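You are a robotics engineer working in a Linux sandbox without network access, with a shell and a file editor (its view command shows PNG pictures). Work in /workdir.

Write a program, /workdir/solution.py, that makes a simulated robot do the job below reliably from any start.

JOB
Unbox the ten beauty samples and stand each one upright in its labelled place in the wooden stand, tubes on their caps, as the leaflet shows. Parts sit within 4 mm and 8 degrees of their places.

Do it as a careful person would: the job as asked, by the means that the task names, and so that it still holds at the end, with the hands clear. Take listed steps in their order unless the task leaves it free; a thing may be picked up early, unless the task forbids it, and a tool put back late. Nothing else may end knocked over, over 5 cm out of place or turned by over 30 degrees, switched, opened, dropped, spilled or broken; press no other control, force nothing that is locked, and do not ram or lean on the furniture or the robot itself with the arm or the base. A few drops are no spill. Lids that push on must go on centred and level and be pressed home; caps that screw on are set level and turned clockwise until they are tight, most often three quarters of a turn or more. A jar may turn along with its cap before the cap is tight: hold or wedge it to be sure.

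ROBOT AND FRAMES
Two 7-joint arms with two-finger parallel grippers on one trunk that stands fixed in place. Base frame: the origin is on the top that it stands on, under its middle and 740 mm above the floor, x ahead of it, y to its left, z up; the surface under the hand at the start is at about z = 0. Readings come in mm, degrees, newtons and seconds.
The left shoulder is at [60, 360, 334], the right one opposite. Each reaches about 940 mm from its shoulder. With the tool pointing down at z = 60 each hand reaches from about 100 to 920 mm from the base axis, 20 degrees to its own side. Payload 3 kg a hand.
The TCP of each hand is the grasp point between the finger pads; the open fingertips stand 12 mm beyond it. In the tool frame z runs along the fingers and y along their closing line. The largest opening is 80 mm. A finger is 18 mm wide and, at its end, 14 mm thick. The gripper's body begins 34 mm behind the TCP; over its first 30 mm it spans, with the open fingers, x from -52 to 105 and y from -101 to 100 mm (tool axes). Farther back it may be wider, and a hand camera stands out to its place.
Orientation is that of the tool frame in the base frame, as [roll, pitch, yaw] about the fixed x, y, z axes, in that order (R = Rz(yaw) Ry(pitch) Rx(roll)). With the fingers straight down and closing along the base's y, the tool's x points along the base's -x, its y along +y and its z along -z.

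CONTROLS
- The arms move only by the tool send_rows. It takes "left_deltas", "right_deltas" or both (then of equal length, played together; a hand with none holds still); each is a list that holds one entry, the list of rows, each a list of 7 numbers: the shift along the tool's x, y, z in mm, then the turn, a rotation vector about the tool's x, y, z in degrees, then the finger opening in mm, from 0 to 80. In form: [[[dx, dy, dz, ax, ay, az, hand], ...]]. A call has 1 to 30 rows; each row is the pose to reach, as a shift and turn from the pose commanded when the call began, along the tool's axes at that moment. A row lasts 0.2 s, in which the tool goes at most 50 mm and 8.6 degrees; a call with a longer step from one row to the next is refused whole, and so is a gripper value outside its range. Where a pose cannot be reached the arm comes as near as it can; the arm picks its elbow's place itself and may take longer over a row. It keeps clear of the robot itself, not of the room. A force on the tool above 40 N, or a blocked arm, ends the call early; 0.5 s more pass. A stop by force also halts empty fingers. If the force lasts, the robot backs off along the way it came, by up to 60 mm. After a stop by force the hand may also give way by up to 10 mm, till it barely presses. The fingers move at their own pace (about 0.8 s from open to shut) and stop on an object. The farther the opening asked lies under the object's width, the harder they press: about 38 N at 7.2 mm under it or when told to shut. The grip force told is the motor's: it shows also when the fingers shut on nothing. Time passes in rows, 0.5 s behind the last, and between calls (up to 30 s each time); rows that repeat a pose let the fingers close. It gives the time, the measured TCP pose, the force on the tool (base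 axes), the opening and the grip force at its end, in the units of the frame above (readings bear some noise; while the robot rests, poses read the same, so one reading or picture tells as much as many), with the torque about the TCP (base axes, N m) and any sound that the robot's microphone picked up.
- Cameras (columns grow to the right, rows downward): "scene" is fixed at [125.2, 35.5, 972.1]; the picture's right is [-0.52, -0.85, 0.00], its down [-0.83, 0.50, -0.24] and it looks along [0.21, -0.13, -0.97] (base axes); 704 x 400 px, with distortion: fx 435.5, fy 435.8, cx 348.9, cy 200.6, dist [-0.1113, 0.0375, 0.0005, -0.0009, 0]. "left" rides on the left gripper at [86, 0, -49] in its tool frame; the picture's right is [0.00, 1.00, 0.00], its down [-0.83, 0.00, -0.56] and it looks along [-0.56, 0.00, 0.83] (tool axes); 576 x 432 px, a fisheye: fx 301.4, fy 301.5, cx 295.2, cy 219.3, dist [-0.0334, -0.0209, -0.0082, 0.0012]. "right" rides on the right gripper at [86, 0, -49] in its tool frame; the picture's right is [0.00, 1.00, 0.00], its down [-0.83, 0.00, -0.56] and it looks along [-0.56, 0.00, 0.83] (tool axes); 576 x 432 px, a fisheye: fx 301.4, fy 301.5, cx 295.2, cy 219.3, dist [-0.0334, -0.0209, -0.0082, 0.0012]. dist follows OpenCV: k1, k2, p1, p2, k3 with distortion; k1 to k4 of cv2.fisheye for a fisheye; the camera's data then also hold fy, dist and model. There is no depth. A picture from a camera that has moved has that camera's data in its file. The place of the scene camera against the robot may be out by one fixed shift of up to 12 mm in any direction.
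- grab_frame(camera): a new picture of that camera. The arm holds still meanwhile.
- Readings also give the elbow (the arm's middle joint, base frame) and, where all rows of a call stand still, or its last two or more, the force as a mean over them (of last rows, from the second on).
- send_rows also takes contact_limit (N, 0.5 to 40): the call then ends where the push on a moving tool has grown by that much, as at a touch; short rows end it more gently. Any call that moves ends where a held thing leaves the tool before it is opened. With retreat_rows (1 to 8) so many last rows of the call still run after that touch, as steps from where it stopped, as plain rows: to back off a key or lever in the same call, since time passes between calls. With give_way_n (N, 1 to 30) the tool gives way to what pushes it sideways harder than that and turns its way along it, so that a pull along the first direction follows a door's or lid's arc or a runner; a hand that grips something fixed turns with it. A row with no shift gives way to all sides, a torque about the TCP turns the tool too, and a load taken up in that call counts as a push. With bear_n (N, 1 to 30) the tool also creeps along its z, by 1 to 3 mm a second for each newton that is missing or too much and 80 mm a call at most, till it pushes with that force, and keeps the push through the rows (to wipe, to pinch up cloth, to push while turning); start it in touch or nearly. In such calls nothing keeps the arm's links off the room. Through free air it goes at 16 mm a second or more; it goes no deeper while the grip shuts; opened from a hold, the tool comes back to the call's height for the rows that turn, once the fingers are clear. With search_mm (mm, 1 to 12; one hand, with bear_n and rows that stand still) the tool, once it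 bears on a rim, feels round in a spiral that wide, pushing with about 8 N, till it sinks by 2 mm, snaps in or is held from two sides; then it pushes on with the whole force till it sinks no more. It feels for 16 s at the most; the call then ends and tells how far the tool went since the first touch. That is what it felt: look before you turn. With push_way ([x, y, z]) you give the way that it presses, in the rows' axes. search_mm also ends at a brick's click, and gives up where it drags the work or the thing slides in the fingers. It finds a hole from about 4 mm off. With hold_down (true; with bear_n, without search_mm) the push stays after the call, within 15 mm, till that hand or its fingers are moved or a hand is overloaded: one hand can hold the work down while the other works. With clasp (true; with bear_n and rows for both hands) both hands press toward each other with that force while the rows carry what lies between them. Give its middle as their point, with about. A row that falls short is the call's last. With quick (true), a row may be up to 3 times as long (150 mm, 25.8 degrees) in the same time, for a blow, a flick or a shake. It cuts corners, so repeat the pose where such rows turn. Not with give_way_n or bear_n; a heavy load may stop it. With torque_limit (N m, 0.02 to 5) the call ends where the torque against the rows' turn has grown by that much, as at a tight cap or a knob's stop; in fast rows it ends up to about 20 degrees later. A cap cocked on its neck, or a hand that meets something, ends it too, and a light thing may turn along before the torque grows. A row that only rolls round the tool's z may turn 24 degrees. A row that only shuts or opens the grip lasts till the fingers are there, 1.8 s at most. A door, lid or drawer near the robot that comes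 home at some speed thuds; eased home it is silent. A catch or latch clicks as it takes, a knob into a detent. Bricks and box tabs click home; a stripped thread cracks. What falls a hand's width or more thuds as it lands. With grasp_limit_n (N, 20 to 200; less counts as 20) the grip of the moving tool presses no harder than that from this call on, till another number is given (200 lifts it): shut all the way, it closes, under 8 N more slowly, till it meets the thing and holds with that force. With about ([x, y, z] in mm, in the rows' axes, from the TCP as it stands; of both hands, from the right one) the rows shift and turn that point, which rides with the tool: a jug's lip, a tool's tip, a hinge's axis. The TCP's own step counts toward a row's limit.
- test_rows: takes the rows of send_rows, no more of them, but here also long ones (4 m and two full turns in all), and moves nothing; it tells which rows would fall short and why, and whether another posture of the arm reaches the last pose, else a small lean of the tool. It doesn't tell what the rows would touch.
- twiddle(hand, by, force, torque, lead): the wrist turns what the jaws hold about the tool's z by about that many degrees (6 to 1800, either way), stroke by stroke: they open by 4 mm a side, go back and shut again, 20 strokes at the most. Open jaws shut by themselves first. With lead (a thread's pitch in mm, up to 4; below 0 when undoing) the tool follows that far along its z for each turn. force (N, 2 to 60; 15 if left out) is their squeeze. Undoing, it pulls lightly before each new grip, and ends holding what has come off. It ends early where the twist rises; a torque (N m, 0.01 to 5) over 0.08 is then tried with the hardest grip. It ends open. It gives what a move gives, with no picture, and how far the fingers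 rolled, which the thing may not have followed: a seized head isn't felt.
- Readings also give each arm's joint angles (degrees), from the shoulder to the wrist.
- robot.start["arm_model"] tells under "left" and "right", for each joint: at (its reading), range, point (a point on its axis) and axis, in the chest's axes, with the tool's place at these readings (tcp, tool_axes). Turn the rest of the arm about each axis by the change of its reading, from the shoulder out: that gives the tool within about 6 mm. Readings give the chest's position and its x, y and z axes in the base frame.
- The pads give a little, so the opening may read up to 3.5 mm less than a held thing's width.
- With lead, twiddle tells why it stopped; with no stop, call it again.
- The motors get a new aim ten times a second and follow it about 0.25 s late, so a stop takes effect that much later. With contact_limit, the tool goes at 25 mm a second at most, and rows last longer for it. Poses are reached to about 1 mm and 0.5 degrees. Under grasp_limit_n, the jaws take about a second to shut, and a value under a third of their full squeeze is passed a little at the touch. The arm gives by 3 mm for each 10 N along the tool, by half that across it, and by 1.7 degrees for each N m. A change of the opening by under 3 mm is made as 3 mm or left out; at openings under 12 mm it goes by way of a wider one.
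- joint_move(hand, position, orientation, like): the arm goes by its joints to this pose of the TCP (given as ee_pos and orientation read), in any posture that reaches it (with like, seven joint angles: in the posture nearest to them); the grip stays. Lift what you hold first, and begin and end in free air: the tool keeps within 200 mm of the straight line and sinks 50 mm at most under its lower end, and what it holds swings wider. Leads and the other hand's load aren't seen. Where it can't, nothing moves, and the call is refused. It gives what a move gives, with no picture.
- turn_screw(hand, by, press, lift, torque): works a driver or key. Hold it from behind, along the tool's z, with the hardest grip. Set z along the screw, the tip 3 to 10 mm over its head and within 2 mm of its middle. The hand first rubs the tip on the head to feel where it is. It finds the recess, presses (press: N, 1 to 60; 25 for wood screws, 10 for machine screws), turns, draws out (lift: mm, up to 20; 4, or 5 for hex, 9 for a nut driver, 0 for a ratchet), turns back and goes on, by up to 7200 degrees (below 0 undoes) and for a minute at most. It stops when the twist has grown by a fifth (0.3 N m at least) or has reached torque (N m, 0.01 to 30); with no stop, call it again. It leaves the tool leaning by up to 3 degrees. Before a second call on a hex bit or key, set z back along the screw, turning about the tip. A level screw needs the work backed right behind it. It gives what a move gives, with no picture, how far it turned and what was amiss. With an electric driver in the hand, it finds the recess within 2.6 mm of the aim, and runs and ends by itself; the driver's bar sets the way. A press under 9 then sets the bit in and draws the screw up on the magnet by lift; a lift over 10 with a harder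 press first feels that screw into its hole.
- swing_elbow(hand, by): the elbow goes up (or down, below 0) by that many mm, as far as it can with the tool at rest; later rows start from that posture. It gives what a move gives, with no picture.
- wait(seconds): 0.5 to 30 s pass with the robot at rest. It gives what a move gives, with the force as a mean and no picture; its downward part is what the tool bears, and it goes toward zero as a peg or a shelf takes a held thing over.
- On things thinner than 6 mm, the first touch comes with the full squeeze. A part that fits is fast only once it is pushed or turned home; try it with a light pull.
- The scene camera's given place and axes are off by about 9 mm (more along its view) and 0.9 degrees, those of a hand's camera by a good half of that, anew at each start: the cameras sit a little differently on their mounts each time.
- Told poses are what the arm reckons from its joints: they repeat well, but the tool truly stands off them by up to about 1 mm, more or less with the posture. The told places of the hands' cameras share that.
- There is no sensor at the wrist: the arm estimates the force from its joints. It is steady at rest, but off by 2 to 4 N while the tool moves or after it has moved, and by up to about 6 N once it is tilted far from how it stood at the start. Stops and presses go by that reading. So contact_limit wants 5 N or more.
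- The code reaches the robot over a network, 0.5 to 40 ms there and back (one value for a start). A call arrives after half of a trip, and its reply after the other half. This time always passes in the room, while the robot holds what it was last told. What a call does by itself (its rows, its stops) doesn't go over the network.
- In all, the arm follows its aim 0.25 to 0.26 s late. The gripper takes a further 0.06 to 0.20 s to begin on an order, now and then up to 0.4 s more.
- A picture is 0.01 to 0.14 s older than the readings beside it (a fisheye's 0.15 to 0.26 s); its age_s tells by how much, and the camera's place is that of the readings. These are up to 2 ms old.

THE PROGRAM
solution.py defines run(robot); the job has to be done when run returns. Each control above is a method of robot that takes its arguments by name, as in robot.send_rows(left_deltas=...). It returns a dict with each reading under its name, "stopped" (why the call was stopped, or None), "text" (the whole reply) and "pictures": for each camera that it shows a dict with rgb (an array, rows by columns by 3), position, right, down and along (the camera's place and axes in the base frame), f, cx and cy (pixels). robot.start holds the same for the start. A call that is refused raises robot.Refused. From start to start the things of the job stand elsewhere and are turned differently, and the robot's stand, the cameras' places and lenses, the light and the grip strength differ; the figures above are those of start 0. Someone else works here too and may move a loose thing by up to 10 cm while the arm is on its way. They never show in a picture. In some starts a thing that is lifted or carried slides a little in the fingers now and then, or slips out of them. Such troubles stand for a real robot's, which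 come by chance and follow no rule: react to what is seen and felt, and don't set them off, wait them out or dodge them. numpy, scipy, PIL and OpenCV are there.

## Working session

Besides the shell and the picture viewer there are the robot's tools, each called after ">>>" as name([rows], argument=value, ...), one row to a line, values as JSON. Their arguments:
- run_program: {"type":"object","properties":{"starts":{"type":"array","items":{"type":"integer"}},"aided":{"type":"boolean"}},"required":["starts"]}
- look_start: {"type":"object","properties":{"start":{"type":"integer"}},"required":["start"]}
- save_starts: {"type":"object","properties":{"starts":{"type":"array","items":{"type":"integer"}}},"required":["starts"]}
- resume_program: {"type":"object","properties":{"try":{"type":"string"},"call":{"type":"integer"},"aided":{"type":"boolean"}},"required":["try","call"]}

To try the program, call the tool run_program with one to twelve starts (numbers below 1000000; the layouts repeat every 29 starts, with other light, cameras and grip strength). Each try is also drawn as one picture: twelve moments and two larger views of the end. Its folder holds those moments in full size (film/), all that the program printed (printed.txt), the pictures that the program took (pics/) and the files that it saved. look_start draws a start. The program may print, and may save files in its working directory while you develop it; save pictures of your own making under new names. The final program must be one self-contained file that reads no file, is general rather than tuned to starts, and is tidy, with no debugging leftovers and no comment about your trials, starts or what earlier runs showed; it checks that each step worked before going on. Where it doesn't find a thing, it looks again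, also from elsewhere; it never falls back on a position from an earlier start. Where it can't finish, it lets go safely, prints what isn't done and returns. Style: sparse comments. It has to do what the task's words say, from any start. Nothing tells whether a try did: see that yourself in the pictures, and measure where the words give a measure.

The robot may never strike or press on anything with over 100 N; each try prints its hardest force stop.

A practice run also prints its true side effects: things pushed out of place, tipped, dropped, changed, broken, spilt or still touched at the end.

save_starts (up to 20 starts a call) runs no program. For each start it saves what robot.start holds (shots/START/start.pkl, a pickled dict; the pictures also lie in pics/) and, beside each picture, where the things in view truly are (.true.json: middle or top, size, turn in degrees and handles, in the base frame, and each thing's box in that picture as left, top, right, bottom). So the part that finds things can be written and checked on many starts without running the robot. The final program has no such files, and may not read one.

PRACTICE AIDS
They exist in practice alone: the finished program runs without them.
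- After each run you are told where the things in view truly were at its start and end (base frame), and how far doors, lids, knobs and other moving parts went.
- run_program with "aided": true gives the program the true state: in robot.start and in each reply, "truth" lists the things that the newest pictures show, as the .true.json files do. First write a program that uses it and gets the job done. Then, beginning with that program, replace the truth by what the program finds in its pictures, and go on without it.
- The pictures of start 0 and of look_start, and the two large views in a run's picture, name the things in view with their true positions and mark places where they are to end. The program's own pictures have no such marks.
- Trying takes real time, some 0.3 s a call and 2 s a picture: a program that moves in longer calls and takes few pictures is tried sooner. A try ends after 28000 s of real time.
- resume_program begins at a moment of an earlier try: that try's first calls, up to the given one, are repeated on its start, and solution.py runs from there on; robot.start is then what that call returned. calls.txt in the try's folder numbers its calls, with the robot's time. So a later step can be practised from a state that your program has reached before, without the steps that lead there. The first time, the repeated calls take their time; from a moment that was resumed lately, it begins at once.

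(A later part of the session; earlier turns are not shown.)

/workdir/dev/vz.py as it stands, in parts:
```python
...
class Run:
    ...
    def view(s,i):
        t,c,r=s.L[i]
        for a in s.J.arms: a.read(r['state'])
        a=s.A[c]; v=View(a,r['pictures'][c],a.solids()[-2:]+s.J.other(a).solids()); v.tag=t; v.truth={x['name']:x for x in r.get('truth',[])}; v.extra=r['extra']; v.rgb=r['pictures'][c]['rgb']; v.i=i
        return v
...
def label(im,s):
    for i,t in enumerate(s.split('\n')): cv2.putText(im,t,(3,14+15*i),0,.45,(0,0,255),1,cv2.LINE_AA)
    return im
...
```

```bash
cd /workdir; cat src/e_plan.py src/f_moves.py src/h_job.py
```

```text
# ---------------------------------------------------------------- planning

Grasp = namedtuple('Grasp', 'way pitch height back', defaults=(0,))
Reach = namedtuple('Reach', 'arm grasp top aside')
Meeting = namedtuple('Meeting', 'pose giver taker')
Plan = namedtuple('Plan', 'take meeting put turn drop')
SAFE_HEIGHT = TOPMOST + 30
TAKE_PLAY, RELEASE_PLAY = 4.5, 2.0
STANDOFF = 70


def hold_of(grasp):
    """The tool's pose in the sample's frame."""
    return backed(pose(grasp.height * UP, rot(Z, grasp.way) @ rot(Y, grasp.pitch) @ DOWN), grasp.back)


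def backed(tool, distance):
    return tool @ pose(-distance * UP)


def width_at_pads(sample, hold):
    points = carry(inverse(hold), sample.skin)
    between = (abs(points[:, X]) < 10) & (points[:, Z] > -9) & (points[:, Z] < FINGERTIP + 1)
    return np.ptp(points[between, Y]) if between.any() else 0.0


@cache
def opening_for(sample, grasp, play):
    """The opening that lets the fingers slide on and off."""
    along = sample.skin[:, Z] - grasp.height
    passed = ((along > -15) | (abs(grasp.pitch) > 130)) & ((along < 15) | (abs(grasp.pitch) < 50))
    width = 2 * abs(sample.skin[passed] @ hold_of(grasp)[:3, Y]).max()
    return float(np.clip(width + 2 * play, 14, 80))


def crowding(gap):
    return np.inf if gap < 1 else max(0.0, 8 - gap) ** 2 / 3 + 10 / gap ** 2


def by_cost(options, *stages):
    """Yields (cost, option), cheapest first; the stages' costs are worked out only as needed."""
    heap = [(cost, 0, index, option) for index, (cost, option) in enumerate(options)]
    heapq.heapify(heap)
    while heap:
        cost, stage, index, option = heapq.heappop(heap)
        if stage == len(stages):
            yield cost, option
        elif (extra := stages[stage](*option)) < np.inf:
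            heapq.heappush(heap, (cost + extra, stage + 1, index, option))


class Planner:
    """Knows what stands where, and finds grasps and ways that touch nothing."""

    def __init__(self, robot):
        self.robot = robot
        self.arms = [Arm(robot, name) for name in ('right', 'left')]
        self.samples = make_samples()
        self.stand, self.box, self.leaflet = Thing('stand', STAND, [rim(sample.hole) for sample in self.samples]), Thing('box', BOX), Thing('leaflet', LEAFLET)
        self.wall = Thing('wall', WALL)
        self.room = ROOM + placed(pose(robot.start['pictures']['scene']['position']), [block(*[(-50, 50)] * 3)])
        self.random = np.random.default_rng(0)
        self.parked = {arm: self.parking(arm) for arm in self.arms}

    def other(self, arm):
        return self.arms[arm is self.arms[0]]

    def supports(self):
        return self.room + self.stand.solids() + self.box.solids()

    def neighbours(self, but=None):
        skipped = [but] + [arm.held for arm in self.arms]
        return [solid for thing in [self.leaflet, self.wall] + self.samples if thing not in skipped for solid in thing.solids()]

    def obstacles(self, but=None):
        return self.supports() + self.neighbours(but)

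    def parking(self, arm):
        """Postures in which the arm keeps out of the other's way."""
        postures = [np.array([-bearing, *rest], float)
                    for rest in ((-20, 0, 135, 0, 65, -45), (-46, 0, 120, 0, 68, -45)) for bearing in (55, 30, 0)]
        gaps = [min(clearance(*arm.balls(joints, 80), self.room), clearance(arm.links(joints)[8:], LINK_RADII[8:], self.room))
                for joints in postures]
        return [joints for joints, gap in zip(postures, gaps) if gap > max(gaps) - 10]

    def gap_between(self, arm, joints, other_joints, load=None, hands=True):
        other = self.other(arm)
        links, other_links = arm.links(joints), other.links(other_joints)
        gap = (gaps_to_links(links, other_links) - LINK_RADII).min()
        if gap > 300:
            return gap
        points, radii = arm.balls(joints, arm.asked, load)
        other_hand = hand_solids(other.tool_at(other_joints), other.asked)
        gap = min(gap, gaps_to_links(points[::3], other_links).min(), clearance(links, LINK_RADII, other_hand, 80))
        if hands and other.held:
            other_hand += placed(other.tool_at(other_joints) @ inverse(other.hold), other.held.hulls)
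        return min(gap, clearance(points[::2], radii[::2], other_hand, 80)) if hands else gap

    def gap_of_links(self, arm, joints, obstacles, load=None):
        links = arm.links(joints)
        return min(clearance(links[8:], LINK_RADII[8:], obstacles),
                   (gaps_to_links(links[-4:], links[:11]) - LINK_RADII[-4:]).min(),
                   gaps_to_links(arm.balls(joints, 80, load)[0][::3], links[:12]).min())

    def gap_all_round(self, arm, joints, obstacles):
        points, radii = arm.balls(joints, arm.asked, arm.load())
        return min(clearance(points[::2], radii[::2], obstacles), self.gap_of_links(arm, joints, obstacles, arm.load()),
                   self.gap_between(arm, joints, self.other(arm).joints, arm.load()))

    def route(self, arm, goal, direct=True):
        """Postures that lead to the goal by straight, free lines in joint space."""
        obstacles = self.obstacles()
        start = arm.joints
        needed = min(22, *(self.gap_all_round(arm, end, obstacles) - 3 for end in (start, goal)))

        def free(first, second):
            count = int(abs(second - first)[:6].max() / 4 + abs(second - first)[6] / 12) + 3
            return all(self.gap_all_round(arm, joints, obstacles) >= needed
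                       for joints in self.random.permutation(np.linspace(first, second, count)))

        if direct and free(start, goal):
            return [goal]
        for spread in np.linspace(8, 50, 120):
            via = start + self.random.uniform(0.2, 0.8) * (goal - start) + self.random.normal(0, spread, 7)
            if arm.margin(via).min() > 10 and free(start, via) and free(via, goal):
                return [via, goal]
        raise Setback(f'no free way for the {arm.name} arm')

    def column(self, arm, tool, lowest, obstacles):
        """(cost, top posture, other arm's posture) for the way straight up from a pose, till all is cleared."""
        for extra, rise in ((0, max(SAFE_HEIGHT - lowest, STANDOFF + 10)), (4, STANDOFF + 25)):
            if found := arm.follow([raised(tool, share * rise) for share in (0, 0.33, 0.66, 1)]):
                break
        else:
            return np.inf, None, None
        strain, postures = found
        best = -np.inf, None
        for aside in self.parked[self.other(arm)]:
            gap = min(self.gap_between(arm, joints, aside) for joints in postures[::3])
            if gap > best[0] + 8:
                best = gap, aside
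            if gap >= 60:
                break
        gap = min(best[0], *(self.gap_of_links(arm, joints, obstacles) for joints in postures[::3]))
        return extra + strain + crowding(gap / 3.5), postures[-1], best[1]

    def reaches(self, sample, at, play):
        """Cost functions for holding the sample at a pose: room for the hand, and the arm's posture."""
        supports, neighbours = self.supports(), self.neighbours(sample)
        lowest = carry(at, sample.corners)[:, Z].min()

        @cache
        def room(grasp, drop=0):
            balls = hand_balls(raised(at @ hold_of(grasp), drop), opening_for(sample, grasp, play))
            return crowding(min(clearance(*balls, neighbours, 8), 3 * (clearance(*balls, supports, 4) - 0.7)))

        @cache
        def posture(arm, grasp):
            tool = at @ hold_of(grasp)
            cost, top, aside = self.column(arm, tool, lowest, supports + neighbours)
            blind = hidden(carry(raised(tool, 35), [CAMERA_PLACE])[0], raised(at, 30)[None, :3, 3], neighbours).any()
            return cost + 4 * blind + 10 * sample.failures[arm, grasp.way // 45], top, aside

        return room, posture

    def placings(self, sample, arms):
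        """Yields (cost, (reach, drop)) for standing the sample in its place, with the label to the front."""
        room, posture = self.reaches(sample, self.stand.pose @ sample.seat, RELEASE_PLAY)
        options = [(abs(pitch) / 8 + (height - sample.heights[0]) / 4 + drop / 4, (arm, Grasp(way, pitch, height), drop))
                   for arm in arms for way in sample.ways for height in sample.heights
                   for pitch in ((0, -10, 10) if sample.thin else (0, -12, 12, -24, 24, -36, 36))
                   for drop in ((0,) if sample.thin else (0, 4, 8, 11))]
        seen = set()
        for cost, (arm, grasp, drop) in by_cost(options, lambda arm, grasp, drop: room(grasp, drop),
                                                lambda arm, grasp, drop: posture(arm, grasp)[0]):
            if (arm, grasp) not in seen:
                seen.add((arm, grasp))
                yield cost, (Reach(arm, grasp, *posture(arm, grasp)[1:]), drop)

    def turns(self, sample):
        """(cost, turn): a sample may stand turned where its shape allows, though label to the front is best."""
        return [(5.0 * (turn != 0), turn) for turn in range(0, 360, max(sample.symmetry, 30))]

    def plan_direct(self, sample):
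        room, posture = self.reaches(sample, sample.pose, TAKE_PLAY)
        best = np.inf, None
        for count, (cost, (put, drop)) in enumerate(self.placings(sample, self.arms)):
            if cost + 1 > best[0] or (count > 40 and best[1]):
                break
            options = [(extra, (put.grasp._replace(way=(put.grasp.way - turn) % 360), turn)) for extra, turn in self.turns(sample)]
            for extra, (grasp, turn) in by_cost(options, lambda grasp, turn: room(grasp),
                                                lambda grasp, turn: posture(put.arm, grasp)[0]):
                if cost + extra < best[0]:
                    best = cost + extra, Plan(Reach(put.arm, grasp, *posture(put.arm, grasp)[1:]), None, put, turn, drop)
                break
        return best

    def givings(self, sample):
        """Yields (cost, reach) for taking the sample near its foot."""
        room, posture = self.reaches(sample, sample.pose, TAKE_PLAY)
        options = []
        for way in range(0, 360, 10 if sample.symmetry == 10 else 90):
            for pitch in (*range(-180, -59, 10), *range(90, 171, 10)):
                lean = 180 - tilt_of(sample.pose @ hold_of(Grasp(way, pitch, 0)))
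                cost = lean / 10 + min(abs(abs(pitch) - 90), 180 - abs(pitch)) / 8 + 6 * (pitch > 0)
                options += [(cost + back / 4 + (height - 11) / 4, (arm, Grasp(way, pitch, height, back)))
                            for arm in self.arms for height in (11, 15, 26, 34) for back in (0, 2, 4, 6, 8, 10)
                            if lean < 45 and height < max(12, 0.4 * sample.length)]
        seen = set()
        for cost, (arm, grasp) in by_cost(options, lambda arm, grasp: room(grasp), lambda arm, grasp: posture(arm, grasp)[0]):
            if (arm, grasp[:3]) not in seen:
                seen.add((arm, grasp[:3]))
                yield cost, Reach(arm, grasp, *posture(arm, grasp)[1:])

    def meeting(self, sample, giver, given, taken):
        """(cost, meeting) for passing the sample from one hand to the other in the air."""
        taker, obstacles = self.other(giver), self.obstacles(sample)
        holds = {giver: hold_of(given), taker: hold_of(taken)}
        options = []
        for x, y, slope, bearing, roll in grid((340, 420, 500), (-70, 0, 70), range(0, 81, 20), range(-50, 51, 25), (-35, 0, 35)):
            turn = rot(Z, taker.side * 90 + bearing) @ rot(Y, 90 - slope) @ rot(Z, roll - given.way)
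            at = pose((x, y, 300), turn)
            cost = sum(((180 - tilt_of(at @ hold)) / 70) ** 2 for hold in holds.values())
            options.append((cost + abs(x - 420) / 160 + abs(y) / 140 + abs(bearing) / 100 + abs(roll) / 100, (at, {})))

        def posture_of(arm):
            def stage(at, postures):
                tool = at @ holds[arm]
                found = arm.follow([tool, backed(tool, STANDOFF)])
                postures[arm] = found and found[1]
                return found[0] if found else np.inf
            return stage

        def room(at, postures):
            gaps = [self.gap_between(giver, postures[giver][0], postures[taker][0], hands=False)]
            for arm in (giver, taker):
                for joints in postures[arm]:
                    gaps += [clearance(*arm.balls(joints, 80), obstacles), self.gap_of_links(arm, joints, obstacles)]
            return crowding(min(gaps) / 5)

        for cost, (at, postures) in by_cost(options, posture_of(giver), posture_of(taker), room):
            return cost, Meeting(at, postures[giver][0], postures[taker][1])
        return np.inf, None

    def plan_handover(self, sample):
        givings = list(itertools.islice(self.givings(sample), 24))
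        options = []
        for arm in self.arms:
            takes = [(cost, take) for cost, take in givings if take.arm is not arm][:10]
            puts = itertools.islice(self.placings(sample, [arm]), 40 * bool(takes))
            for (put_cost, (put, drop)), (take_cost, take), (extra, turn) in itertools.product(puts, takes, self.turns(sample)):
                taken = put.grasp._replace(way=(put.grasp.way - turn) % 360)
                options.append((put_cost + take_cost + extra, (take, taken, put, turn, drop)))

        def hands(take, taken, *_):
            giving = hand_solids(hold_of(take.grasp), opening_for(sample, take.grasp, TAKE_PLAY))
            return crowding(clearance(*hand_balls(hold_of(taken), opening_for(sample, taken, TAKE_PLAY)), giving, 12) / 1.5)

        best = np.inf, None
        for count, (cost, (take, taken, put, turn, drop)) in enumerate(by_cost(options, hands)):
            if cost + 5 > best[0] or count > (3 if best[1] else 15):
                break
            extra, meeting = self.meeting(sample, take.arm, take.grasp, taken)
            if cost + extra < best[0]:
                best = cost + extra, Plan(take, meeting, put, turn, drop)
        return best

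    def plan(self, sample):
        cost, plan = self.plan_direct(sample) if tilt_of(sample.pose) < 40 else self.plan_handover(sample)
        if plan is None:
            raise Setback(f'no way to bring the {sample.name} to its place')
        return plan


# ---------------------------------------------------------------- getting about

class Lost(Setback):
    """A sample is not where it was thought to be."""


def hops(arm, start, goal):
    """Splits a line in joint space so that the tool keeps near a straight line in each piece."""
    places = np.array([arm.tool_at(joints)[:3, 3] for joints in np.linspace(start, goal, 9)])
    stray = size(places - np.linspace(places[0], places[-1], 9)).max()
    if stray < 120 and places[:, Z].min() > min(places[0, Z], places[-1, Z]) - 30:
        return [goal]
    return hops(arm, start, (start + goal) / 2) + hops(arm, (start + goal) / 2, goal)


class Mover(Planner):
    def check_grip(self, arm):
        if arm.held and arm.opening < 0.4:
            sample, arm.held = arm.held, None
            sample.pose = None
            raise Lost(f'the {sample.name} left the fingers')

    def travel(self, arm, goal):
        for attempt in range(4):
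            if abs(arm.joints - goal).max() < 4 and size(arm.tool[:3, 3] - arm.tool_at(goal)[:3, 3]) < 4:
                return
            path = [arm.joints] + self.route(arm, goal, direct=attempt == 0)
            arrived = all(arm.swing(joints) for pair in zip(path, path[1:]) for joints in hops(arm, *pair))
            self.check_grip(arm)
            if arrived:
                return
        raise Setback(f'the {arm.name} arm did not get there')

    def arrive(self, reach):
        arm, other = reach.arm, self.other(reach.arm)
        try:
            self.travel(other, reach.aside)
        except Lost:
            raise
        except Setback:
            self.park(arm)
            self.travel(other, reach.aside)
        self.travel(arm, reach.top)

    def go(self, arm, goal, **how):
        reached = arm.glide(goal, **how)
        self.check_grip(arm)
        if not reached:
            raise Setback(f'the {arm.name} hand stopped short')

    def rise(self, arm, height=SAFE_HEIGHT):
        """Lifts the hand and its load straight up, gently at first, as far toward the height as it goes."""
        lowest = arm.balls(arm.joints, arm.opening, arm.load())[0][:, Z].min()
        for rise in np.arange(height - lowest, 5, -20):
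            goal = raised(arm.aim, rise)
            if len(arm.postures(goal)):
                clear = raised(arm.aim, min(rise, 25))
                arm.rows(arm.line(arm.aim, clear, 7) + arm.line(clear, goal, 30))
                break
        self.check_grip(arm)

    def park(self, arm):
        self.travel(arm, self.parked[arm][0])

    def face(self, target, distance, bearing=0, dip=65, arms=None):
        """Brings a hand's camera to look at the target, from as near the given side as it can."""
        obstacles = self.obstacles()
        options = []
        for arm, swerve, steeper in itertools.product(arms or self.arms, range(-90, 91, 15), (0, -15, 15)):
            turn = rot(Z, bearing + swerve) @ rot(Y, dip + steeper - CAMERA_DIP) @ DOWN
            sight = rot(Z, bearing + swerve) @ rot(Y, dip + steeper) @ (distance, 0, 0)
            options.append((abs(swerve) / 10 + abs(steeper) / 10, (arm, pose(target - sight - turn @ CAMERA_PLACE, turn), [])))

        def posture(arm, tool, found):
            best = arm.follow([tool])
            if not best:
                return np.inf
            found.append(best[1][0])
            gap = min(clearance(*hand_balls(tool, 80), obstacles), self.gap_of_links(arm, found[0], obstacles),
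                      self.gap_between(arm, found[0], self.parked[self.other(arm)][0]))
            return best[0] if gap > 30 else np.inf

        for _, (arm, _, (joints,)) in by_cost(options, posture):
            if self.gap_between(arm, joints, self.other(arm).joints) < 40:
                self.park(self.other(arm))
            try:
                self.travel(arm, joints)
            except Setback:
                self.park(self.other(arm))
                self.travel(arm, joints)
            return arm
        raise Setback('no place to look from')


# ---------------------------------------------------------------- the job

HOVER = 14
LEAN = pose((1.3, 0, 0), rot(Y, 2.5))


class Job(Watcher):
    def grip(self, arm, sample, goal):
        """Closes the fingers on a sample; the hand is expected at the goal."""
        hold = inverse(sample.pose) @ goal
        arm.set_fingers(0)
        if arm.opening < 0.4 or abs(arm.opening + 1.3 - width_at_pads(sample, hold)) > 4:
            raise Lost(f'the fingers missed the {sample.name}')
        arm.held, arm.hold = sample, hold

    def take(self, sample, reach):
        arm, hold = reach.arm, hold_of(reach.grasp)
        self.arrive(reach)
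        self.go(arm, raised(sample.pose @ hold, STANDOFF), opening=opening_for(sample, reach.grasp, TAKE_PLAY))
        self.sight(arm, sample)
        goal = sample.pose @ hold
        self.go(arm, raised(goal, 40))
        self.go(arm, arm.trimmed(goal), pace=5, contact_limit=8)
        self.grip(arm, sample, goal)
        self.rise(arm)
        self.check_hold(arm)

    def hand_over(self, sample, plan):
        giver, taker = plan.take.arm, plan.put.arm
        taken = plan.put.grasp._replace(way=(plan.put.grasp.way - plan.turn) % 360)
        self.travel(giver, plan.meeting.giver)
        self.travel(taker, plan.meeting.taker)
        taker.set_fingers(opening_for(sample, taken, TAKE_PLAY))
        self.sight_held(taker, giver)
        goal = sample.pose @ hold_of(taken)
        self.go(taker, backed(goal, 45))
        self.go(taker, taker.trimmed(goal), pace=5, contact_limit=8)
        self.grip(taker, sample, goal)
        giver.held = None
        giver.set_fingers(opening_for(sample, plan.take.grasp, TAKE_PLAY))
        giver.glide(backed(giver.aim, STANDOFF), pace=15)
        self.check_grip(taker)

    def seat_of(self, sample, turn):
        return self.stand.pose @ sample.seat @ (LEAN if sample.thin else np.eye(4)) @ spun(Z, turn)

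    def insert(self, arm, goal):
        """Lowers the held sample from just over the rim; tells whether it went in."""
        depth = arm.tool[Z, 3] - goal[Z, 3]
        steps = [*np.arange(1.5, min(depth, 10), 1.5), *np.arange(12, depth - 1, 3), depth, depth]
        arm.rows([raised(arm.trimmed(goal), depth - step) for step in steps], contact_limit=6)
        self.check_grip(arm)
        return arm.tool[Z, 3] - goal[Z, 3] < 2.5

    def put(self, sample, plan):
        arm = plan.put.arm
        self.arrive(plan.put)
        self.align(arm)
        for attempt in range(4):
            self.go(arm, raised(self.seat_of(sample, plan.turn) @ arm.hold, HOLE_DEPTH + HOVER))
            self.align(arm)
            goal = self.seat_of(sample, plan.turn) @ arm.hold
            self.go(arm, raised(goal, HOLE_DEPTH + 4), pace=5)
            if self.insert(arm, raised(goal, plan.drop - 0.5)):
                break
        else:
            raise Setback(f'the {sample.name} did not go in')
        arm.held, sample.pose = None, self.seat_of(sample, plan.turn)
        arm.set_fingers(opening_for(sample, plan.put.grasp, RELEASE_PLAY))
        self.rise(arm)
        self.inspect(arm, sample)

    def bring(self, sample):
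        plan = self.plan(sample)
        reach = plan.take
        try:
            self.take(sample, reach)
            reach = plan.put
            if plan.meeting:
                self.hand_over(sample, plan)
            self.put(sample, plan)
        except Lost:
            raise
        except Setback:
            sample.failures[reach.arm, reach.grasp.way // 45] += 1
            raise

    def run(self):
        self.survey()
        for sample in self.samples:
            for attempt in range(4):
                try:
                    self.bring(sample)
                    break
                except Setback as setback:
                    print(f'{sample.name}: {setback}')
                    self.recover(sample)
        for arm in self.arms:
            self.park(arm)


def run(robot):
    Job(robot).run()
```

```bash
cd /workdir; cat dev/aided_eyes.py dev/spy.py dev/build_aided.sh dev/mock.py dev/tr.sh dev/vz.py dev/colours.py dev/py; ls runs; ls
```

```text
KEYS=['large','small','shampoo','mask','hand cream','polish','vial','lipstick','balm','serum']
def tpose(t):
    R=rot(2,t['yaw']+90)@rot(1,t['tilt'] if t['tilt']>30 else 0)
    return pose(np.array(t['centre'])-R[:,2]*t['size'][2]/2,R)
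class Watcher(Mover):
    def snap(self,arm,tag):
        self.robot.tag=tag; self.robot.extra=dict(hold=arm.hold,held=arm.held and arm.held.name,stand=self.stand.pose,box=self.box.pose,poses={s.name:s.pose for s in self.samples})
        r=self.robot.grab_frame(camera=arm.name); return {t['name']:t for t in r.get('truth',[])}
    def absorb(self,T,only=None):
        for n,t in T.items():
            if n=='sample stand' or 'july' in n:
                th=self.box if 'july' in n else self.stand; p=tpose(t)
                if th.pose is not None and size(p[:3,3]-th.pose[:3,3])>1.5: print('MOVED',th.name,th.pose[:3,3].round(),t['centre'],t['yaw'],self.robot.n)
                th.pose=p
            elif 'leaflet' in n: self.leaflet.pose=pose(t['centre'][:2]+[0],rot(2,t['yaw']+90))@pose((-96.5,0,0),rot(1,27)); self.wall.pose=pose((t['centre'][0]+105,0,0))
            for k,s in zip(KEYS,self.samples):
                if k in n and not any(a.held is s for a in self.arms) and not s.done:
                    p=tpose(t)
                    if s.pose is not None and size(p[:3,3]-s.pose[:3,3])>3: print('MOVED',s.name,s.pose[:3,3].round(),t['centre'],t['yaw'],t['tilt'],self.robot.n)
                    s.pose=p
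    def survey(self):
        keep=self.room; self.wall.pose=pose((670,0,0))
        for arm in self.arms:
            arm.glide(raised(arm.aim,max(0,360-arm.aim[2,3])))
        self.room=keep+placed(pose(),[block((100,800),(-900,900),(0,140)),block((480,800),(-900,900),(0,270))])
        for y,arm in ((-330,0),(330,1),(-80,0),(100,1)):
            arm=self.arms[arm]; self.face(np.array([380,y,0.]),380,0,70,[arm]); arm.glide(arm.aim); self.absorb(self.snap(arm,'survey'))
        self.room=keep
        for arm in self.arms[::-1]:
            for b,o in ((0,80),(arm.side*-60,0),(arm.side*-30,80)):
                self.face(self.stand.pose[:3,3]+(0,0,30),250,b,65,[arm]); arm.glide(arm.aim,opening=o); arm.glide(arm.aim); self.absorb(self.snap(arm,'stand'))
        for b in (30,-30):
            arm=self.face(self.box.pose[:3,3]+(20,0,30),290,b,60); arm.glide(arm.aim); self.absorb(self.snap(arm,'box'))
    def sight(self,arm,sample):
        self.absorb(self.snap(arm,'pre '+sample.name))
    def sight_held(self,taker,giver):
        self.snap(giver,'give '+giver.held.name); T=self.snap(taker,'meet '+giver.held.name)
        giver.held.pose=giver.tool@inverse(giver.hold)
        print('  meet',carry(giver.held.pose,[(0,0,giver.held.length/2)]).round(1),[t['centre'] for n,t in T.items() if KEYS[self.samples.index(giver.held)] in n])
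    def check_hold(self,arm): self.align(arm,'lifted ')
    def align(self,arm,tag='hover '):
        s=arm.held; T=self.snap(arm,tag+s.name); self.absorb(T)
        t=[t for n,t in T.items() if KEYS[self.samples.index(s)] in n]
        if not t: return print('  unseen',tag,s.name)
        t=t[0]
        P=arm.tool@inverse(arm.hold); d=np.array(t['centre'])-carry(P,[(0,0,s.length/2)])[0]
        if size(d)>1.6: print('  ',tag,s.name,d.round(1),t['tilt'],t['yaw'],self.robot.n)
        if size(d)>1.6: arm.hold=inverse(pose(d)@P)@arm.tool
    def inspect(self,arm,sample):
        sample.done=True; T=self.snap(arm,'after '+sample.name)
        for n,t in T.items():
            if KEYS[self.samples.index(sample)] in n and (t['tilt']>2 or size(np.array(t['centre'])-carry(self.stand.pose@sample.seat,[(0,0,sample.length/2)])[0])>1.7): print('  after',sample.name,(np.array(t['centre'])-carry(self.stand.pose@sample.seat,[(0,0,sample.length/2)])[0]).round(1),t['tilt'],t['yaw'])
    def recover(self,sample):
        for arm in self.arms:
            if arm.held: print('HOLDING'); arm.held=None
            if arm.opening<70: arm.set_fingers(min(80,max(14,arm.opening+9)))
            self.rise(arm)
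        for arm in self.arms: self.park(arm)
        for y in (-200,150):
            arm=self.face(np.array([380,y,0.]),380,0,70); arm.glide(arm.aim,opening=80); T=self.snap(arm,'search'); self.absorb(T)
            print('  search',[(t['centre'],t['yaw'],t['tilt'],t['foot_top_z']) for n,t in T.items() if KEYS[self.samples.index(sample)] in n])
        if sample.pose is None: raise RuntimeError('gone')


import pickle as _pk, traceback as _tb, time as _tm
class _Spy:
    def __init__(s,r):
        s.r=r; s.start=r.start; s.Refused=r.Refused; s.log=[]; s.calls=[]; s.tag=''; s.extra=None; s.last=r.start; s.txt=open('trace.txt','w'); s.n=0
    def __getattr__(s,name):
        def call(**kw):
            s.n+=1
            import inspect as _i
            who='<'.join(f.function for f in _i.stack()[1:7] if f.function not in('<genexpr>','run','call','<module>'))
            try: r=getattr(s.r,name)(**kw)
            except s.Refused as e:
                s.n-=1; print('REFUSED',who,kw.get('hand'),np.round(kw.get('like',0)),np.round(s.last.get(str(kw.get('hand'))+'_joint angles',0)),e); s.txt.write(f'REFUSED {name} {kw}\n'); raise
            st={k:v for k,v in r.items() if k not in('pictures','truth','text')}
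            if name=='grab_frame':
                r2={k:v for k,v in r.items() if k!='text'}; r2['state']={k:v for k,v in s.last.items() if k not in('pictures','truth','text')}; r2['extra']=s.extra; r2['call']=s.n
                s.log.append((s.tag or who,kw['camera'],r2)); s.txt.write(f'{s.n} PIC {len(s.log)-1} {s.tag} {who}\n'); s.tag=''
            elif name!='test_rows':
                s.last=r; h=kw.get('hand') or ('left' if 'left_deltas' in kw else 'right')
                odd={k:v for k,v in st.items() if k not in s.start and 'mean' not in k and 'allow' not in k and 'stopped' not in k}
                line=f"{s.n} t{r['t']} {name[:4]} {h[0]} {who} p{np.round(r[h+'_ee_pos'],1)} q{np.round(r[h+'_joint angles']).astype(int)} F{r[h+'_force']} op{r[h+'_opening']} {r['stopped'] or ''} {odd or ''}"
                if 'like' in kw: line+=f" dq{abs(np.array(kw['like'])-r[h+'_joint angles']).max():.0f}"
                s.txt.write(line+'\n'); s.txt.flush(); s.calls.append((s.n,name,kw,st))
                if (r['stopped'] or odd) and not ('insert' in who and 'row 1' in str(r['stopped']) and 'row 1 ' not in str(r['stopped']) and 'heard' not in odd): print(line[:260])
            return r
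        return call
_run=run
def run(robot):
    np.set_printoptions(precision=1,suppress=True,linewidth=200)
    s=_Spy(robot); t0=_tm.time()
    try: _run(s)
    except Exception: _tb.print_exc(limit=-4)
    finally:
        _pk.dump(s.log,open('log.pkl','wb')); _pk.dump((robot.start,s.calls),open('calls.pkl','wb')); print('real',round(_tm.time()-t0),'cpu',round(_tm.process_time()),'calls',s.n,'pics',len(s.log),'t',s.last['t'])
cd /workdir; cat src/a_geometry.py src/b_things.py src/c_arm.py src/e_plan.py src/f_moves.py dev/aided_eyes.py src/h_job.py dev/spy.py > solution.py; python3 -c "import solution"
import sys,pickle,time,numpy as np
sys.path.insert(0,'/workdir/dev')
from lay import layout
def load(*parts):
    ns={}
    for p in parts: exec(compile(open(f'/workdir/src/{p}.py').read(),p,'exec'),ns)
    return ns
KEYS=['large','small','shampoo','mask','hand cream','polish','vial','lipstick','balm','serum']
def tpose(ns,t,length=None):
    R=ns['rot'](2,t['yaw']+90)@ns['rot'](1,t['tilt'] if t['tilt']>30 else 0)
    return ns['pose'](np.array(t['centre'])-R[:,2]*t['size'][2]/2,R)
def set_truth(ns,J,T):
    P=ns['pose'];rot=ns['rot']
    for n,t in T.items():
        if n=='sample stand': J.stand.pose=tpose(ns,t)
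        elif 'july' in n: J.box.pose=tpose(ns,t)
        elif 'leaflet' in n:
            J.leaflet.pose=P(t['centre'][:2]+[0],rot(2,t['yaw']+90))@P((-96.5,0,0),rot(1,27)); J.wall.pose=P((t['centre'][0]+105,0,0))
        else:
            for k,s in zip(KEYS,J.samples):
                if k in n: s.pose=tpose(ns,t)
    if J.stand.pose is None: J.stand.pose=P((0,-345,0))@J.box.pose
    if J.box.pose is None: J.box.pose=P((0,345,0))@J.stand.pose
class R0:
    def __init__(s,n): s.start=pickle.load(open(f'/workdir/shots/{n}/start.pkl','rb'))
if __name__=='__main__':
    ns=load('a_geometry','b_things','c_arm','e_plan')
    print(len(ns['FINGER_SKIN']),len(ns['PALM_SKIN']))
    for n in eval(sys.argv[1]):
        J=ns['Planner'](R0(n)); set_truth(ns,J,layout(n)); print('layout',n,J.stand.pose[:2,3])
        for s in J.samples:
            t=time.time(); c,p=J.plan_direct(s) if ns['tilt_of'](s.pose)<40 else J.plan_handover(s)
            if p is None: print('  ',s.name,'NONE',round(time.time()-t,1))
            else:
                gap=lambda r,at,play,d:round(float(ns['clearance'](*ns['hand_balls'](ns['raised'](at@ns['hold_of'](r.grasp),d),ns['opening_for'](s,r.grasp,play)),J.obstacles(s))),1)
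                print(f'  {s.name:13s} {c:5.1f} {time.time()-t:4.1f}s take',p.take.arm.name[0],tuple(p.take.grasp),gap(p.take,s.pose,4.5,0),'put',p.put.arm.name[0],tuple(p.put.grasp),gap(p.put,J.stand.pose@s.seat,2.0,p.drop),'turn',p.turn,'drop',p.drop,p.put.top.round().astype(int),
                  '') if c>float(sys.argv[2]) else None
            s.pose=J.stand.pose@s.seat@(ns['pose']((1.1,0,0),ns['rot'](1,2.5)) if s.thin else np.eye(4))
# usage: tr.sh run from to
awk -v a=$2 -v b=$3 '($1+0>=a && $1+0<=b) {on=1} ($1+0>b) {on=0} on' runs/$1/trace.txt | sed -e 's/<bring//; s/rows<//; s/glide<//; s/swing<travel<//; s/the commanded pose.*//; s/REFUSED joint_move.*like/REFUSED/; s/  */ /g; s/\(\.[0-9]\)[0-9]*/\1/g; s/the force on the tool changed by as much as was asked/CONTACT/' | cut -c1-${4:-190}
import sys,pickle,time,copy; sys.path.insert(0,'/workdir/dev')
from mock import *
from sheet import sheet
np.set_printoptions(precision=2,suppress=True,linewidth=220)
import os
ns=load(*sorted(f[:-3] for f in os.listdir('/workdir/src') if f.endswith('.py') and f[0] in os.environ.get('PARTS','abcde'))); globals().update(ns)
class Run:
    def __init__(s,name):
        s.name=name; s.L=pickle.load(open(f'/workdir/runs/{name}/log.pkl','rb')); s.start,s.calls=pickle.load(open(f'/workdir/runs/{name}/calls.pkl','rb'))
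        s.J=Planner(s); s.A={a.name:a for a in s.J.arms}
        f=f'/workdir/v/mount_{name}.pkl'
        if os.path.exists(f):
            for a,m in zip(s.J.arms,pickle.load(open(f,'rb'))): a.mount=m
    def view(s,i):
        t,c,r=s.L[i]
        for a in s.J.arms: a.read(r['state'])
        a=s.A[c]; v=View(a,r['pictures'][c],a.solids()[-2:]+s.J.other(a).solids()); v.tag=t; v.truth={x['name']:x for x in r.get('truth',[])}; v.extra=r['extra']; v.rgb=r['pictures'][c]['rgb']; v.i=i
        return v
    def world(s,v):
        for x in s.J.samples: x.pose=v.extra['poses'][x.name]
        for k in('stand','box'):
            if v.extra[k] is not None: getattr(s.J,k).pose=v.extra[k]
        T={n:t for n,t in v.truth.items()}
        for n,t in T.items():
            if n=='sample stand': s.J.stand.pose=tpose(ns,t)
            elif 'july' in n: s.J.box.pose=tpose(ns,t)
            for k,x in zip(KEYS,s.J.samples):
                if k in n and 'leaflet' not in n and (x.pose is None or t['tilt']<3): x.pose=tpose(ns,t)
        if v.extra['held']:
            x=[x for x in s.J.samples if x.name==v.extra['held']][0]; x.pose=v.tool@inverse(v.extra['hold'])
    def blockers(s,v,thing):
        return v.blockers+[q for x in s.J.samples+[s.J.stand,s.J.box] if x is not thing for q in x.solids()]
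def draw(im,sg,steps,sc,col=(0,0,255),count=400):
    o,_=sg.outline(steps,count)
    for p,c in zip(sg.pixels(o.points,steps),o.contour): cv2.circle(im,tuple(((p+.5)*sc*8-4).astype(int)),8 if sc>1.5 else 4,col if c else (255,255,0),-1,cv2.LINE_AA,3)
def big(v,sc,gain=1): return cv2.convertScaleAbs(cv2.resize(v.rgb[:,:,::-1],None,fx=sc,fy=sc,interpolation=cv2.INTER_CUBIC),alpha=gain)
RUNS=['012_start28','012_start15','012_start27','012_start20','011_start15','011_start28','010_start2']
def crop(v,sg,steps,H=420,W=300,gain=1.3,over=True):
    uv=sg.pixels(sg.thing.corners,steps); c=(uv.min(0)+uv.max(0))/2; sc=min(W/(np.ptp(uv[:,0])+24),H/(np.ptp(uv[:,1])+24),6)
    M=np.array([[-sc,0,W/2+sc*c[0]],[0,-sc,H/2+sc*c[1]]]); im=cv2.warpAffine(v.rgb[:,:,::-1],M,(W,H),flags=cv2.INTER_CUBIC)
    im=(255*(im/255.*gain).clip(0,1)**.8).astype(np.uint8)
    if over:
        o,_=sg.outline(steps,160)
        for p,k in zip(sg.pixels(o.points,steps),o.contour): cv2.circle(im,tuple(((M[:,:2]@p+M[:,2])*8).astype(int)),7,(0,255,0) if k else (255,255,0),-1,cv2.LINE_AA,3)
    return im
def label(im,s):
    for i,t in enumerate(s.split('\n')): cv2.putText(im,t,(3,14+15*i),0,.45,(0,0,255),1,cv2.LINE_AA)
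    return im
def simple(R,v,x,spread=(1,1,1,1,1,1)):
    P=x.pose@pose((0,0,x.length/2)); back=pose((0,0,-x.length/2))
    sg=Sighting(v,x,lambda p:inverse(v.camera)@P@from_step(p)@back,R.blockers(v,x)); return sg,Fit([sg],spread)
from vz import *
from collections import defaultdict
D=defaultdict(list); W=[]
for name in RUNS[:4]+RUNS[6:]:
    R=Run(name); wb=defaultdict(list)
    for i,(t,c,r) in enumerate(R.L):
        v=R.view(i); R.world(v); lg=np.log(v.image+6); ch=lg[...,[0,2]]-lg[...,1:2]; lum=lg.mean(-1)
        sel=(slice(20,300,3),slice(60,-60,3)); l=lum[sel].ravel(); q=ch[sel].reshape(-1,2); hi=l>np.percentile(l,60); q=q[hi]
        w0=np.median(q,0); sat=q[:,0]-q[:,1]; w=np.median(q[sat<np.percentile(sat,40)],0); ref=np.percentile(l,80)
        wb[c].append(np.r_[w0,w,ref])
        if i%2 and t not in('survey',): continue
        for x in R.J.samples+[R.J.stand,R.J.box]:
            if x.pose is None: continue
            if x in R.J.samples:
                tr=[q for n,q in v.truth.items() if KEYS[R.J.samples.index(x)] in n]
                if not tr or size(carry(x.pose,[(0,0,x.length/2)])[0]-tr[0]['centre'])>2.5: continue
            sg=Sighting(v,x,lambda p:inverse(v.camera)@x.pose,R.blockers(v,x)); inner,_=sg.patches(np.zeros(6),60)
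            if len(inner.points)<8: continue
            ix=v.index(sg.pixels(inner.points,0))
            for col,a,b in zip(inner.colours,ch[ix],lum[ix]): D[str(col)].append((*a,b-ref,len(W),c=='left',*w))
        P=R.J.stand.pose
        if P is not None:
            pts=carry(inverse(v.camera)@P,grid((-130,-110),range(-200,100,20),(0,))); uv=v.project(pts); uv=uv[v.shows(uv)&(uv[:,1]<290)]
            ix=v.index(uv)
            for a,b in zip(ch[ix],lum[ix]): D['table'].append((*a,b-ref,len(W),c=='left',*w))
    W.append({c:np.median(wb[c][:6],0) for c in wb})
    for c in wb: print(name,c,np.median(wb[c][:6],0),np.median(wb[c],0),np.std(wb[c],0))
pickle.dump((dict(D),W),open('v/col.pkl','wb'))
#!/bin/bash
export PYTHONPATH=/workdir/dev:$PYTHONPATH OMP_NUM_THREADS=1 OPENBLAS_NUM_THREADS=1; exec python3 "$@"
003_start3
004_start2
005_start2
006_start2
007_start14
008_start14
009_start2
010_start2
011_start15
011_start28
012_start15
012_start20
012_start27
012_start28
dev
pics
runs
shots
solution.py
src
start0
truth.txt
v
```

```bash
cd /workdir; cat dev/sheet.py; cat > dev/t1.py <<'E'
from vz import *
R=Run('012_start20')
ims=[label(R.view(i).rgb[:,:,::-1].copy(),f'{i} {R.L[i][0]}') for i in (0,1,2,3,4,5,10,11,12)]
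cv2.imwrite('v/t1.png',np.vstack([np.hstack(ims[i:i+3]) for i in (0,3,6)]))
E
dev/py dev/t1.py; ls start0/pics; cat truth.txt | head -40
```

```text
import pickle,sys,cv2,numpy as np
def sheet(ims,cols,out,scale=1):
    ims=[cv2.resize(i,None,fx=scale,fy=scale,interpolation=cv2.INTER_CUBIC if scale>1 else cv2.INTER_AREA) if scale!=1 else i for i in ims]
    H=max(i.shape[0] for i in ims);W=max(i.shape[1] for i in ims)
    ims=[np.pad(i,((0,H-i.shape[0]),(0,W-i.shape[1]),(0,0))) for i in ims]
    while len(ims)%cols: ims.append(np.zeros_like(ims[0]))
    cv2.imwrite(out,np.vstack([np.hstack(ims[i:i+cols]) for i in range(0,len(ims),cols)]))
if __name__=='__main__':
    L=pickle.load(open(sys.argv[1],'rb')); idx=eval(sys.argv[2]); cols=int(sys.argv[3]); sc=float(sys.argv[4]); rot=len(sys.argv)>5
    ims=[]
    for i in idx:
        tag,c,r=L[i]; im=r['pictures'][c]['rgb'][:,:,::-1].copy()
        if rot: im=im[::-1,::-1].copy()
        cv2.putText(im,f'{i} {tag}',(5,18),0,.6,(0,0,255),1); ims.append(im)
    sheet(ims,cols,'v/m.png',sc)
000_left.json
000_left.png
000_right.json
000_right.png
000_scene.json
000_scene.png
--- 0
   large taming cream sachet    [446.0, 160.0, 54.0] [75.0, 8.0, 100.0] -90.0 0 [4.0, 104.0] 
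   small taming cream sachet    [446.0, -20.0, 44.0] [60.0, 6.0, 80.0] -90.0 0 [4.0, 84.0] 
   dry shampoo can              [444.0, 67.0, 57.0] [35.0, 35.0, 106.0] -90.0 0 [4.0, 110.0] 
   mint mask tube               [295.0, 165.0, 33.0] [39.0, 27.0, 95.0] -90.0 99 [12.0, 54.0] 
   mini hand cream tube         [294.0, -13.0, 32.0] [32.0, 22.0, 85.0] -90.0 99 [14.0, 49.0] 
   square polish bottle         [384.0, -25.0, 38.0] [28.0, 28.0, 68.0] -90.0 0 [4.0, 72.0] 
   scent vial                   [386.0, 175.0, 36.0] [17.0, 17.0, 64.0] -90.0 0 [4.0, 68.0] 
   square lipstick              [335.0, -90.0, 35.0] [20.0, 20.0, 70.0] -166.0 0 [0.0, 70.0] 
   lip balm pot                 [384.0, 110.0, 23.0] [34.0, 34.0, 38.0] -90.0 0 [4.0, 42.0] 
   serum carton                 [293.0, 75.0, 34.0] [32.0, 20.0, 75.0] -90.0 90 [24.0, 44.0] 
   sample stand leaflet         [610.0, -89.0, 133.0] [420.0, 193.0, 265.0] -89.0 0 [0.0, 265.0] 
   sample stand                 [356.0, -270.0, 23.0] [300.0, 150.0, 46.0] -90.0 0 [0.0, 46.0] 
   open july box                [356.0, 75.0, 17.0] [290.0, 256.0, 34.0] -90.0 0 [0.0, 34.0] 
--- 1
   large taming cream sachet    [396.0, 210.0, 54.0] [75.0, 8.0, 100.0] -90.0 0 [4.0, 104.0] 
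   small taming cream sachet    [396.0, 30.0, 44.0] [60.0, 6.0, 80.0] -90.0 0 [4.0, 84.0] 
   dry shampoo can              [394.0, 117.0, 57.0] [35.0, 35.0, 106.0] -90.0 0 [4.0, 110.0] 
   mint mask tube               [245.0, 215.0, 33.0] [39.0, 27.0, 95.0] -90.0 99 [12.0, 54.0] 
   mini hand cream tube         [244.0, 37.0, 32.0] [32.0, 22.0, 85.0] -90.0 99 [14.0, 49.0] 
   square polish bottle         [334.0, 25.0, 38.0] [28.0, 28.0, 68.0] -90.0 0 [4.0, 72.0] 
   scent vial                   [336.0, 225.0, 36.0] [17.0, 17.0, 64.0] -90.0 0 [4.0, 68.0] 
   square lipstick              [272.0, -40.0, 35.0] [20.0, 20.0, 70.0] -21.0 0 [0.0, 70.0] 
   lip balm pot                 [334.0, 160.0, 23.0] [34.0, 34.0, 38.0] -90.0 0 [4.0, 42.0] 
   serum carton                 [243.0, 125.0, 34.0] [32.0, 20.0, 75.0] -90.0 90 [24.0, 44.0] 
   sample stand leaflet         [560.0, -70.0, 133.0] [420.0, 193.0, 265.0] -88.0 0 [0.0, 265.0] 
   sample stand                 [306.0, -220.0, 23.0] [300.0, 150.0, 46.0] -90.0 0 [0.0, 46.0] 
   open july box                [306.0, 125.0, 17.0] [290.0, 256.0, 34.0] -90.0 0 [0.0, 34.0] 
--- 2
   large taming cream sachet    [446.0, 210.0, 54.0] [75.0, 8.0, 100.0] -90.0 0 [4.0, 104.0] 
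   small taming cream sachet    [446.0, 30.0, 44.0] [60.0, 6.0, 80.0] -90.0 0 [4.0, 84.0] 
   dry shampoo can              [444.0, 117.0, 57.0] [35.0, 35.0, 106.0] -90.0 0 [4.0, 110.0] 
   mint mask tube               [295.0, 215.0, 33.0] [39.0, 27.0, 95.0] -90.0 99 [12.0, 54.0] 
   mini hand cream tube         [294.0, 37.0, 32.0] [32.0, 22.0, 85.0] -90.0 99 [14.0, 49.0] 
   square polish bottle         [384.0, 25.0, 38.0] [28.0, 28.0, 68.0] -90.0 0 [4.0, 72.0] 
   scent vial                   [386.0, 225.0, 36.0] [17.0, 17.0, 64.0] -90.0 0 [4.0, 68.0] 
   square lipstick              [384.0, 90.0, 39.0] [20.0, 20.0, 70.0] -90.0 0 [4.0, 74.0] 
   lip balm pot                 [384.0, 160.0, 23.0] [34.0, 34.0, 38.0] -90.0 0 [4.0, 42.0] 
   serum carton                 [293.0, 125.0, 34.0] [32.0, 20.0, 75.0] -90.0 90 [24.0, 44.0] 
   sample stand leaflet         [612.0, -66.0, 133.0] [420.0, 193.0, 265.0] -90.0 0 [0.0, 265.0] 
```

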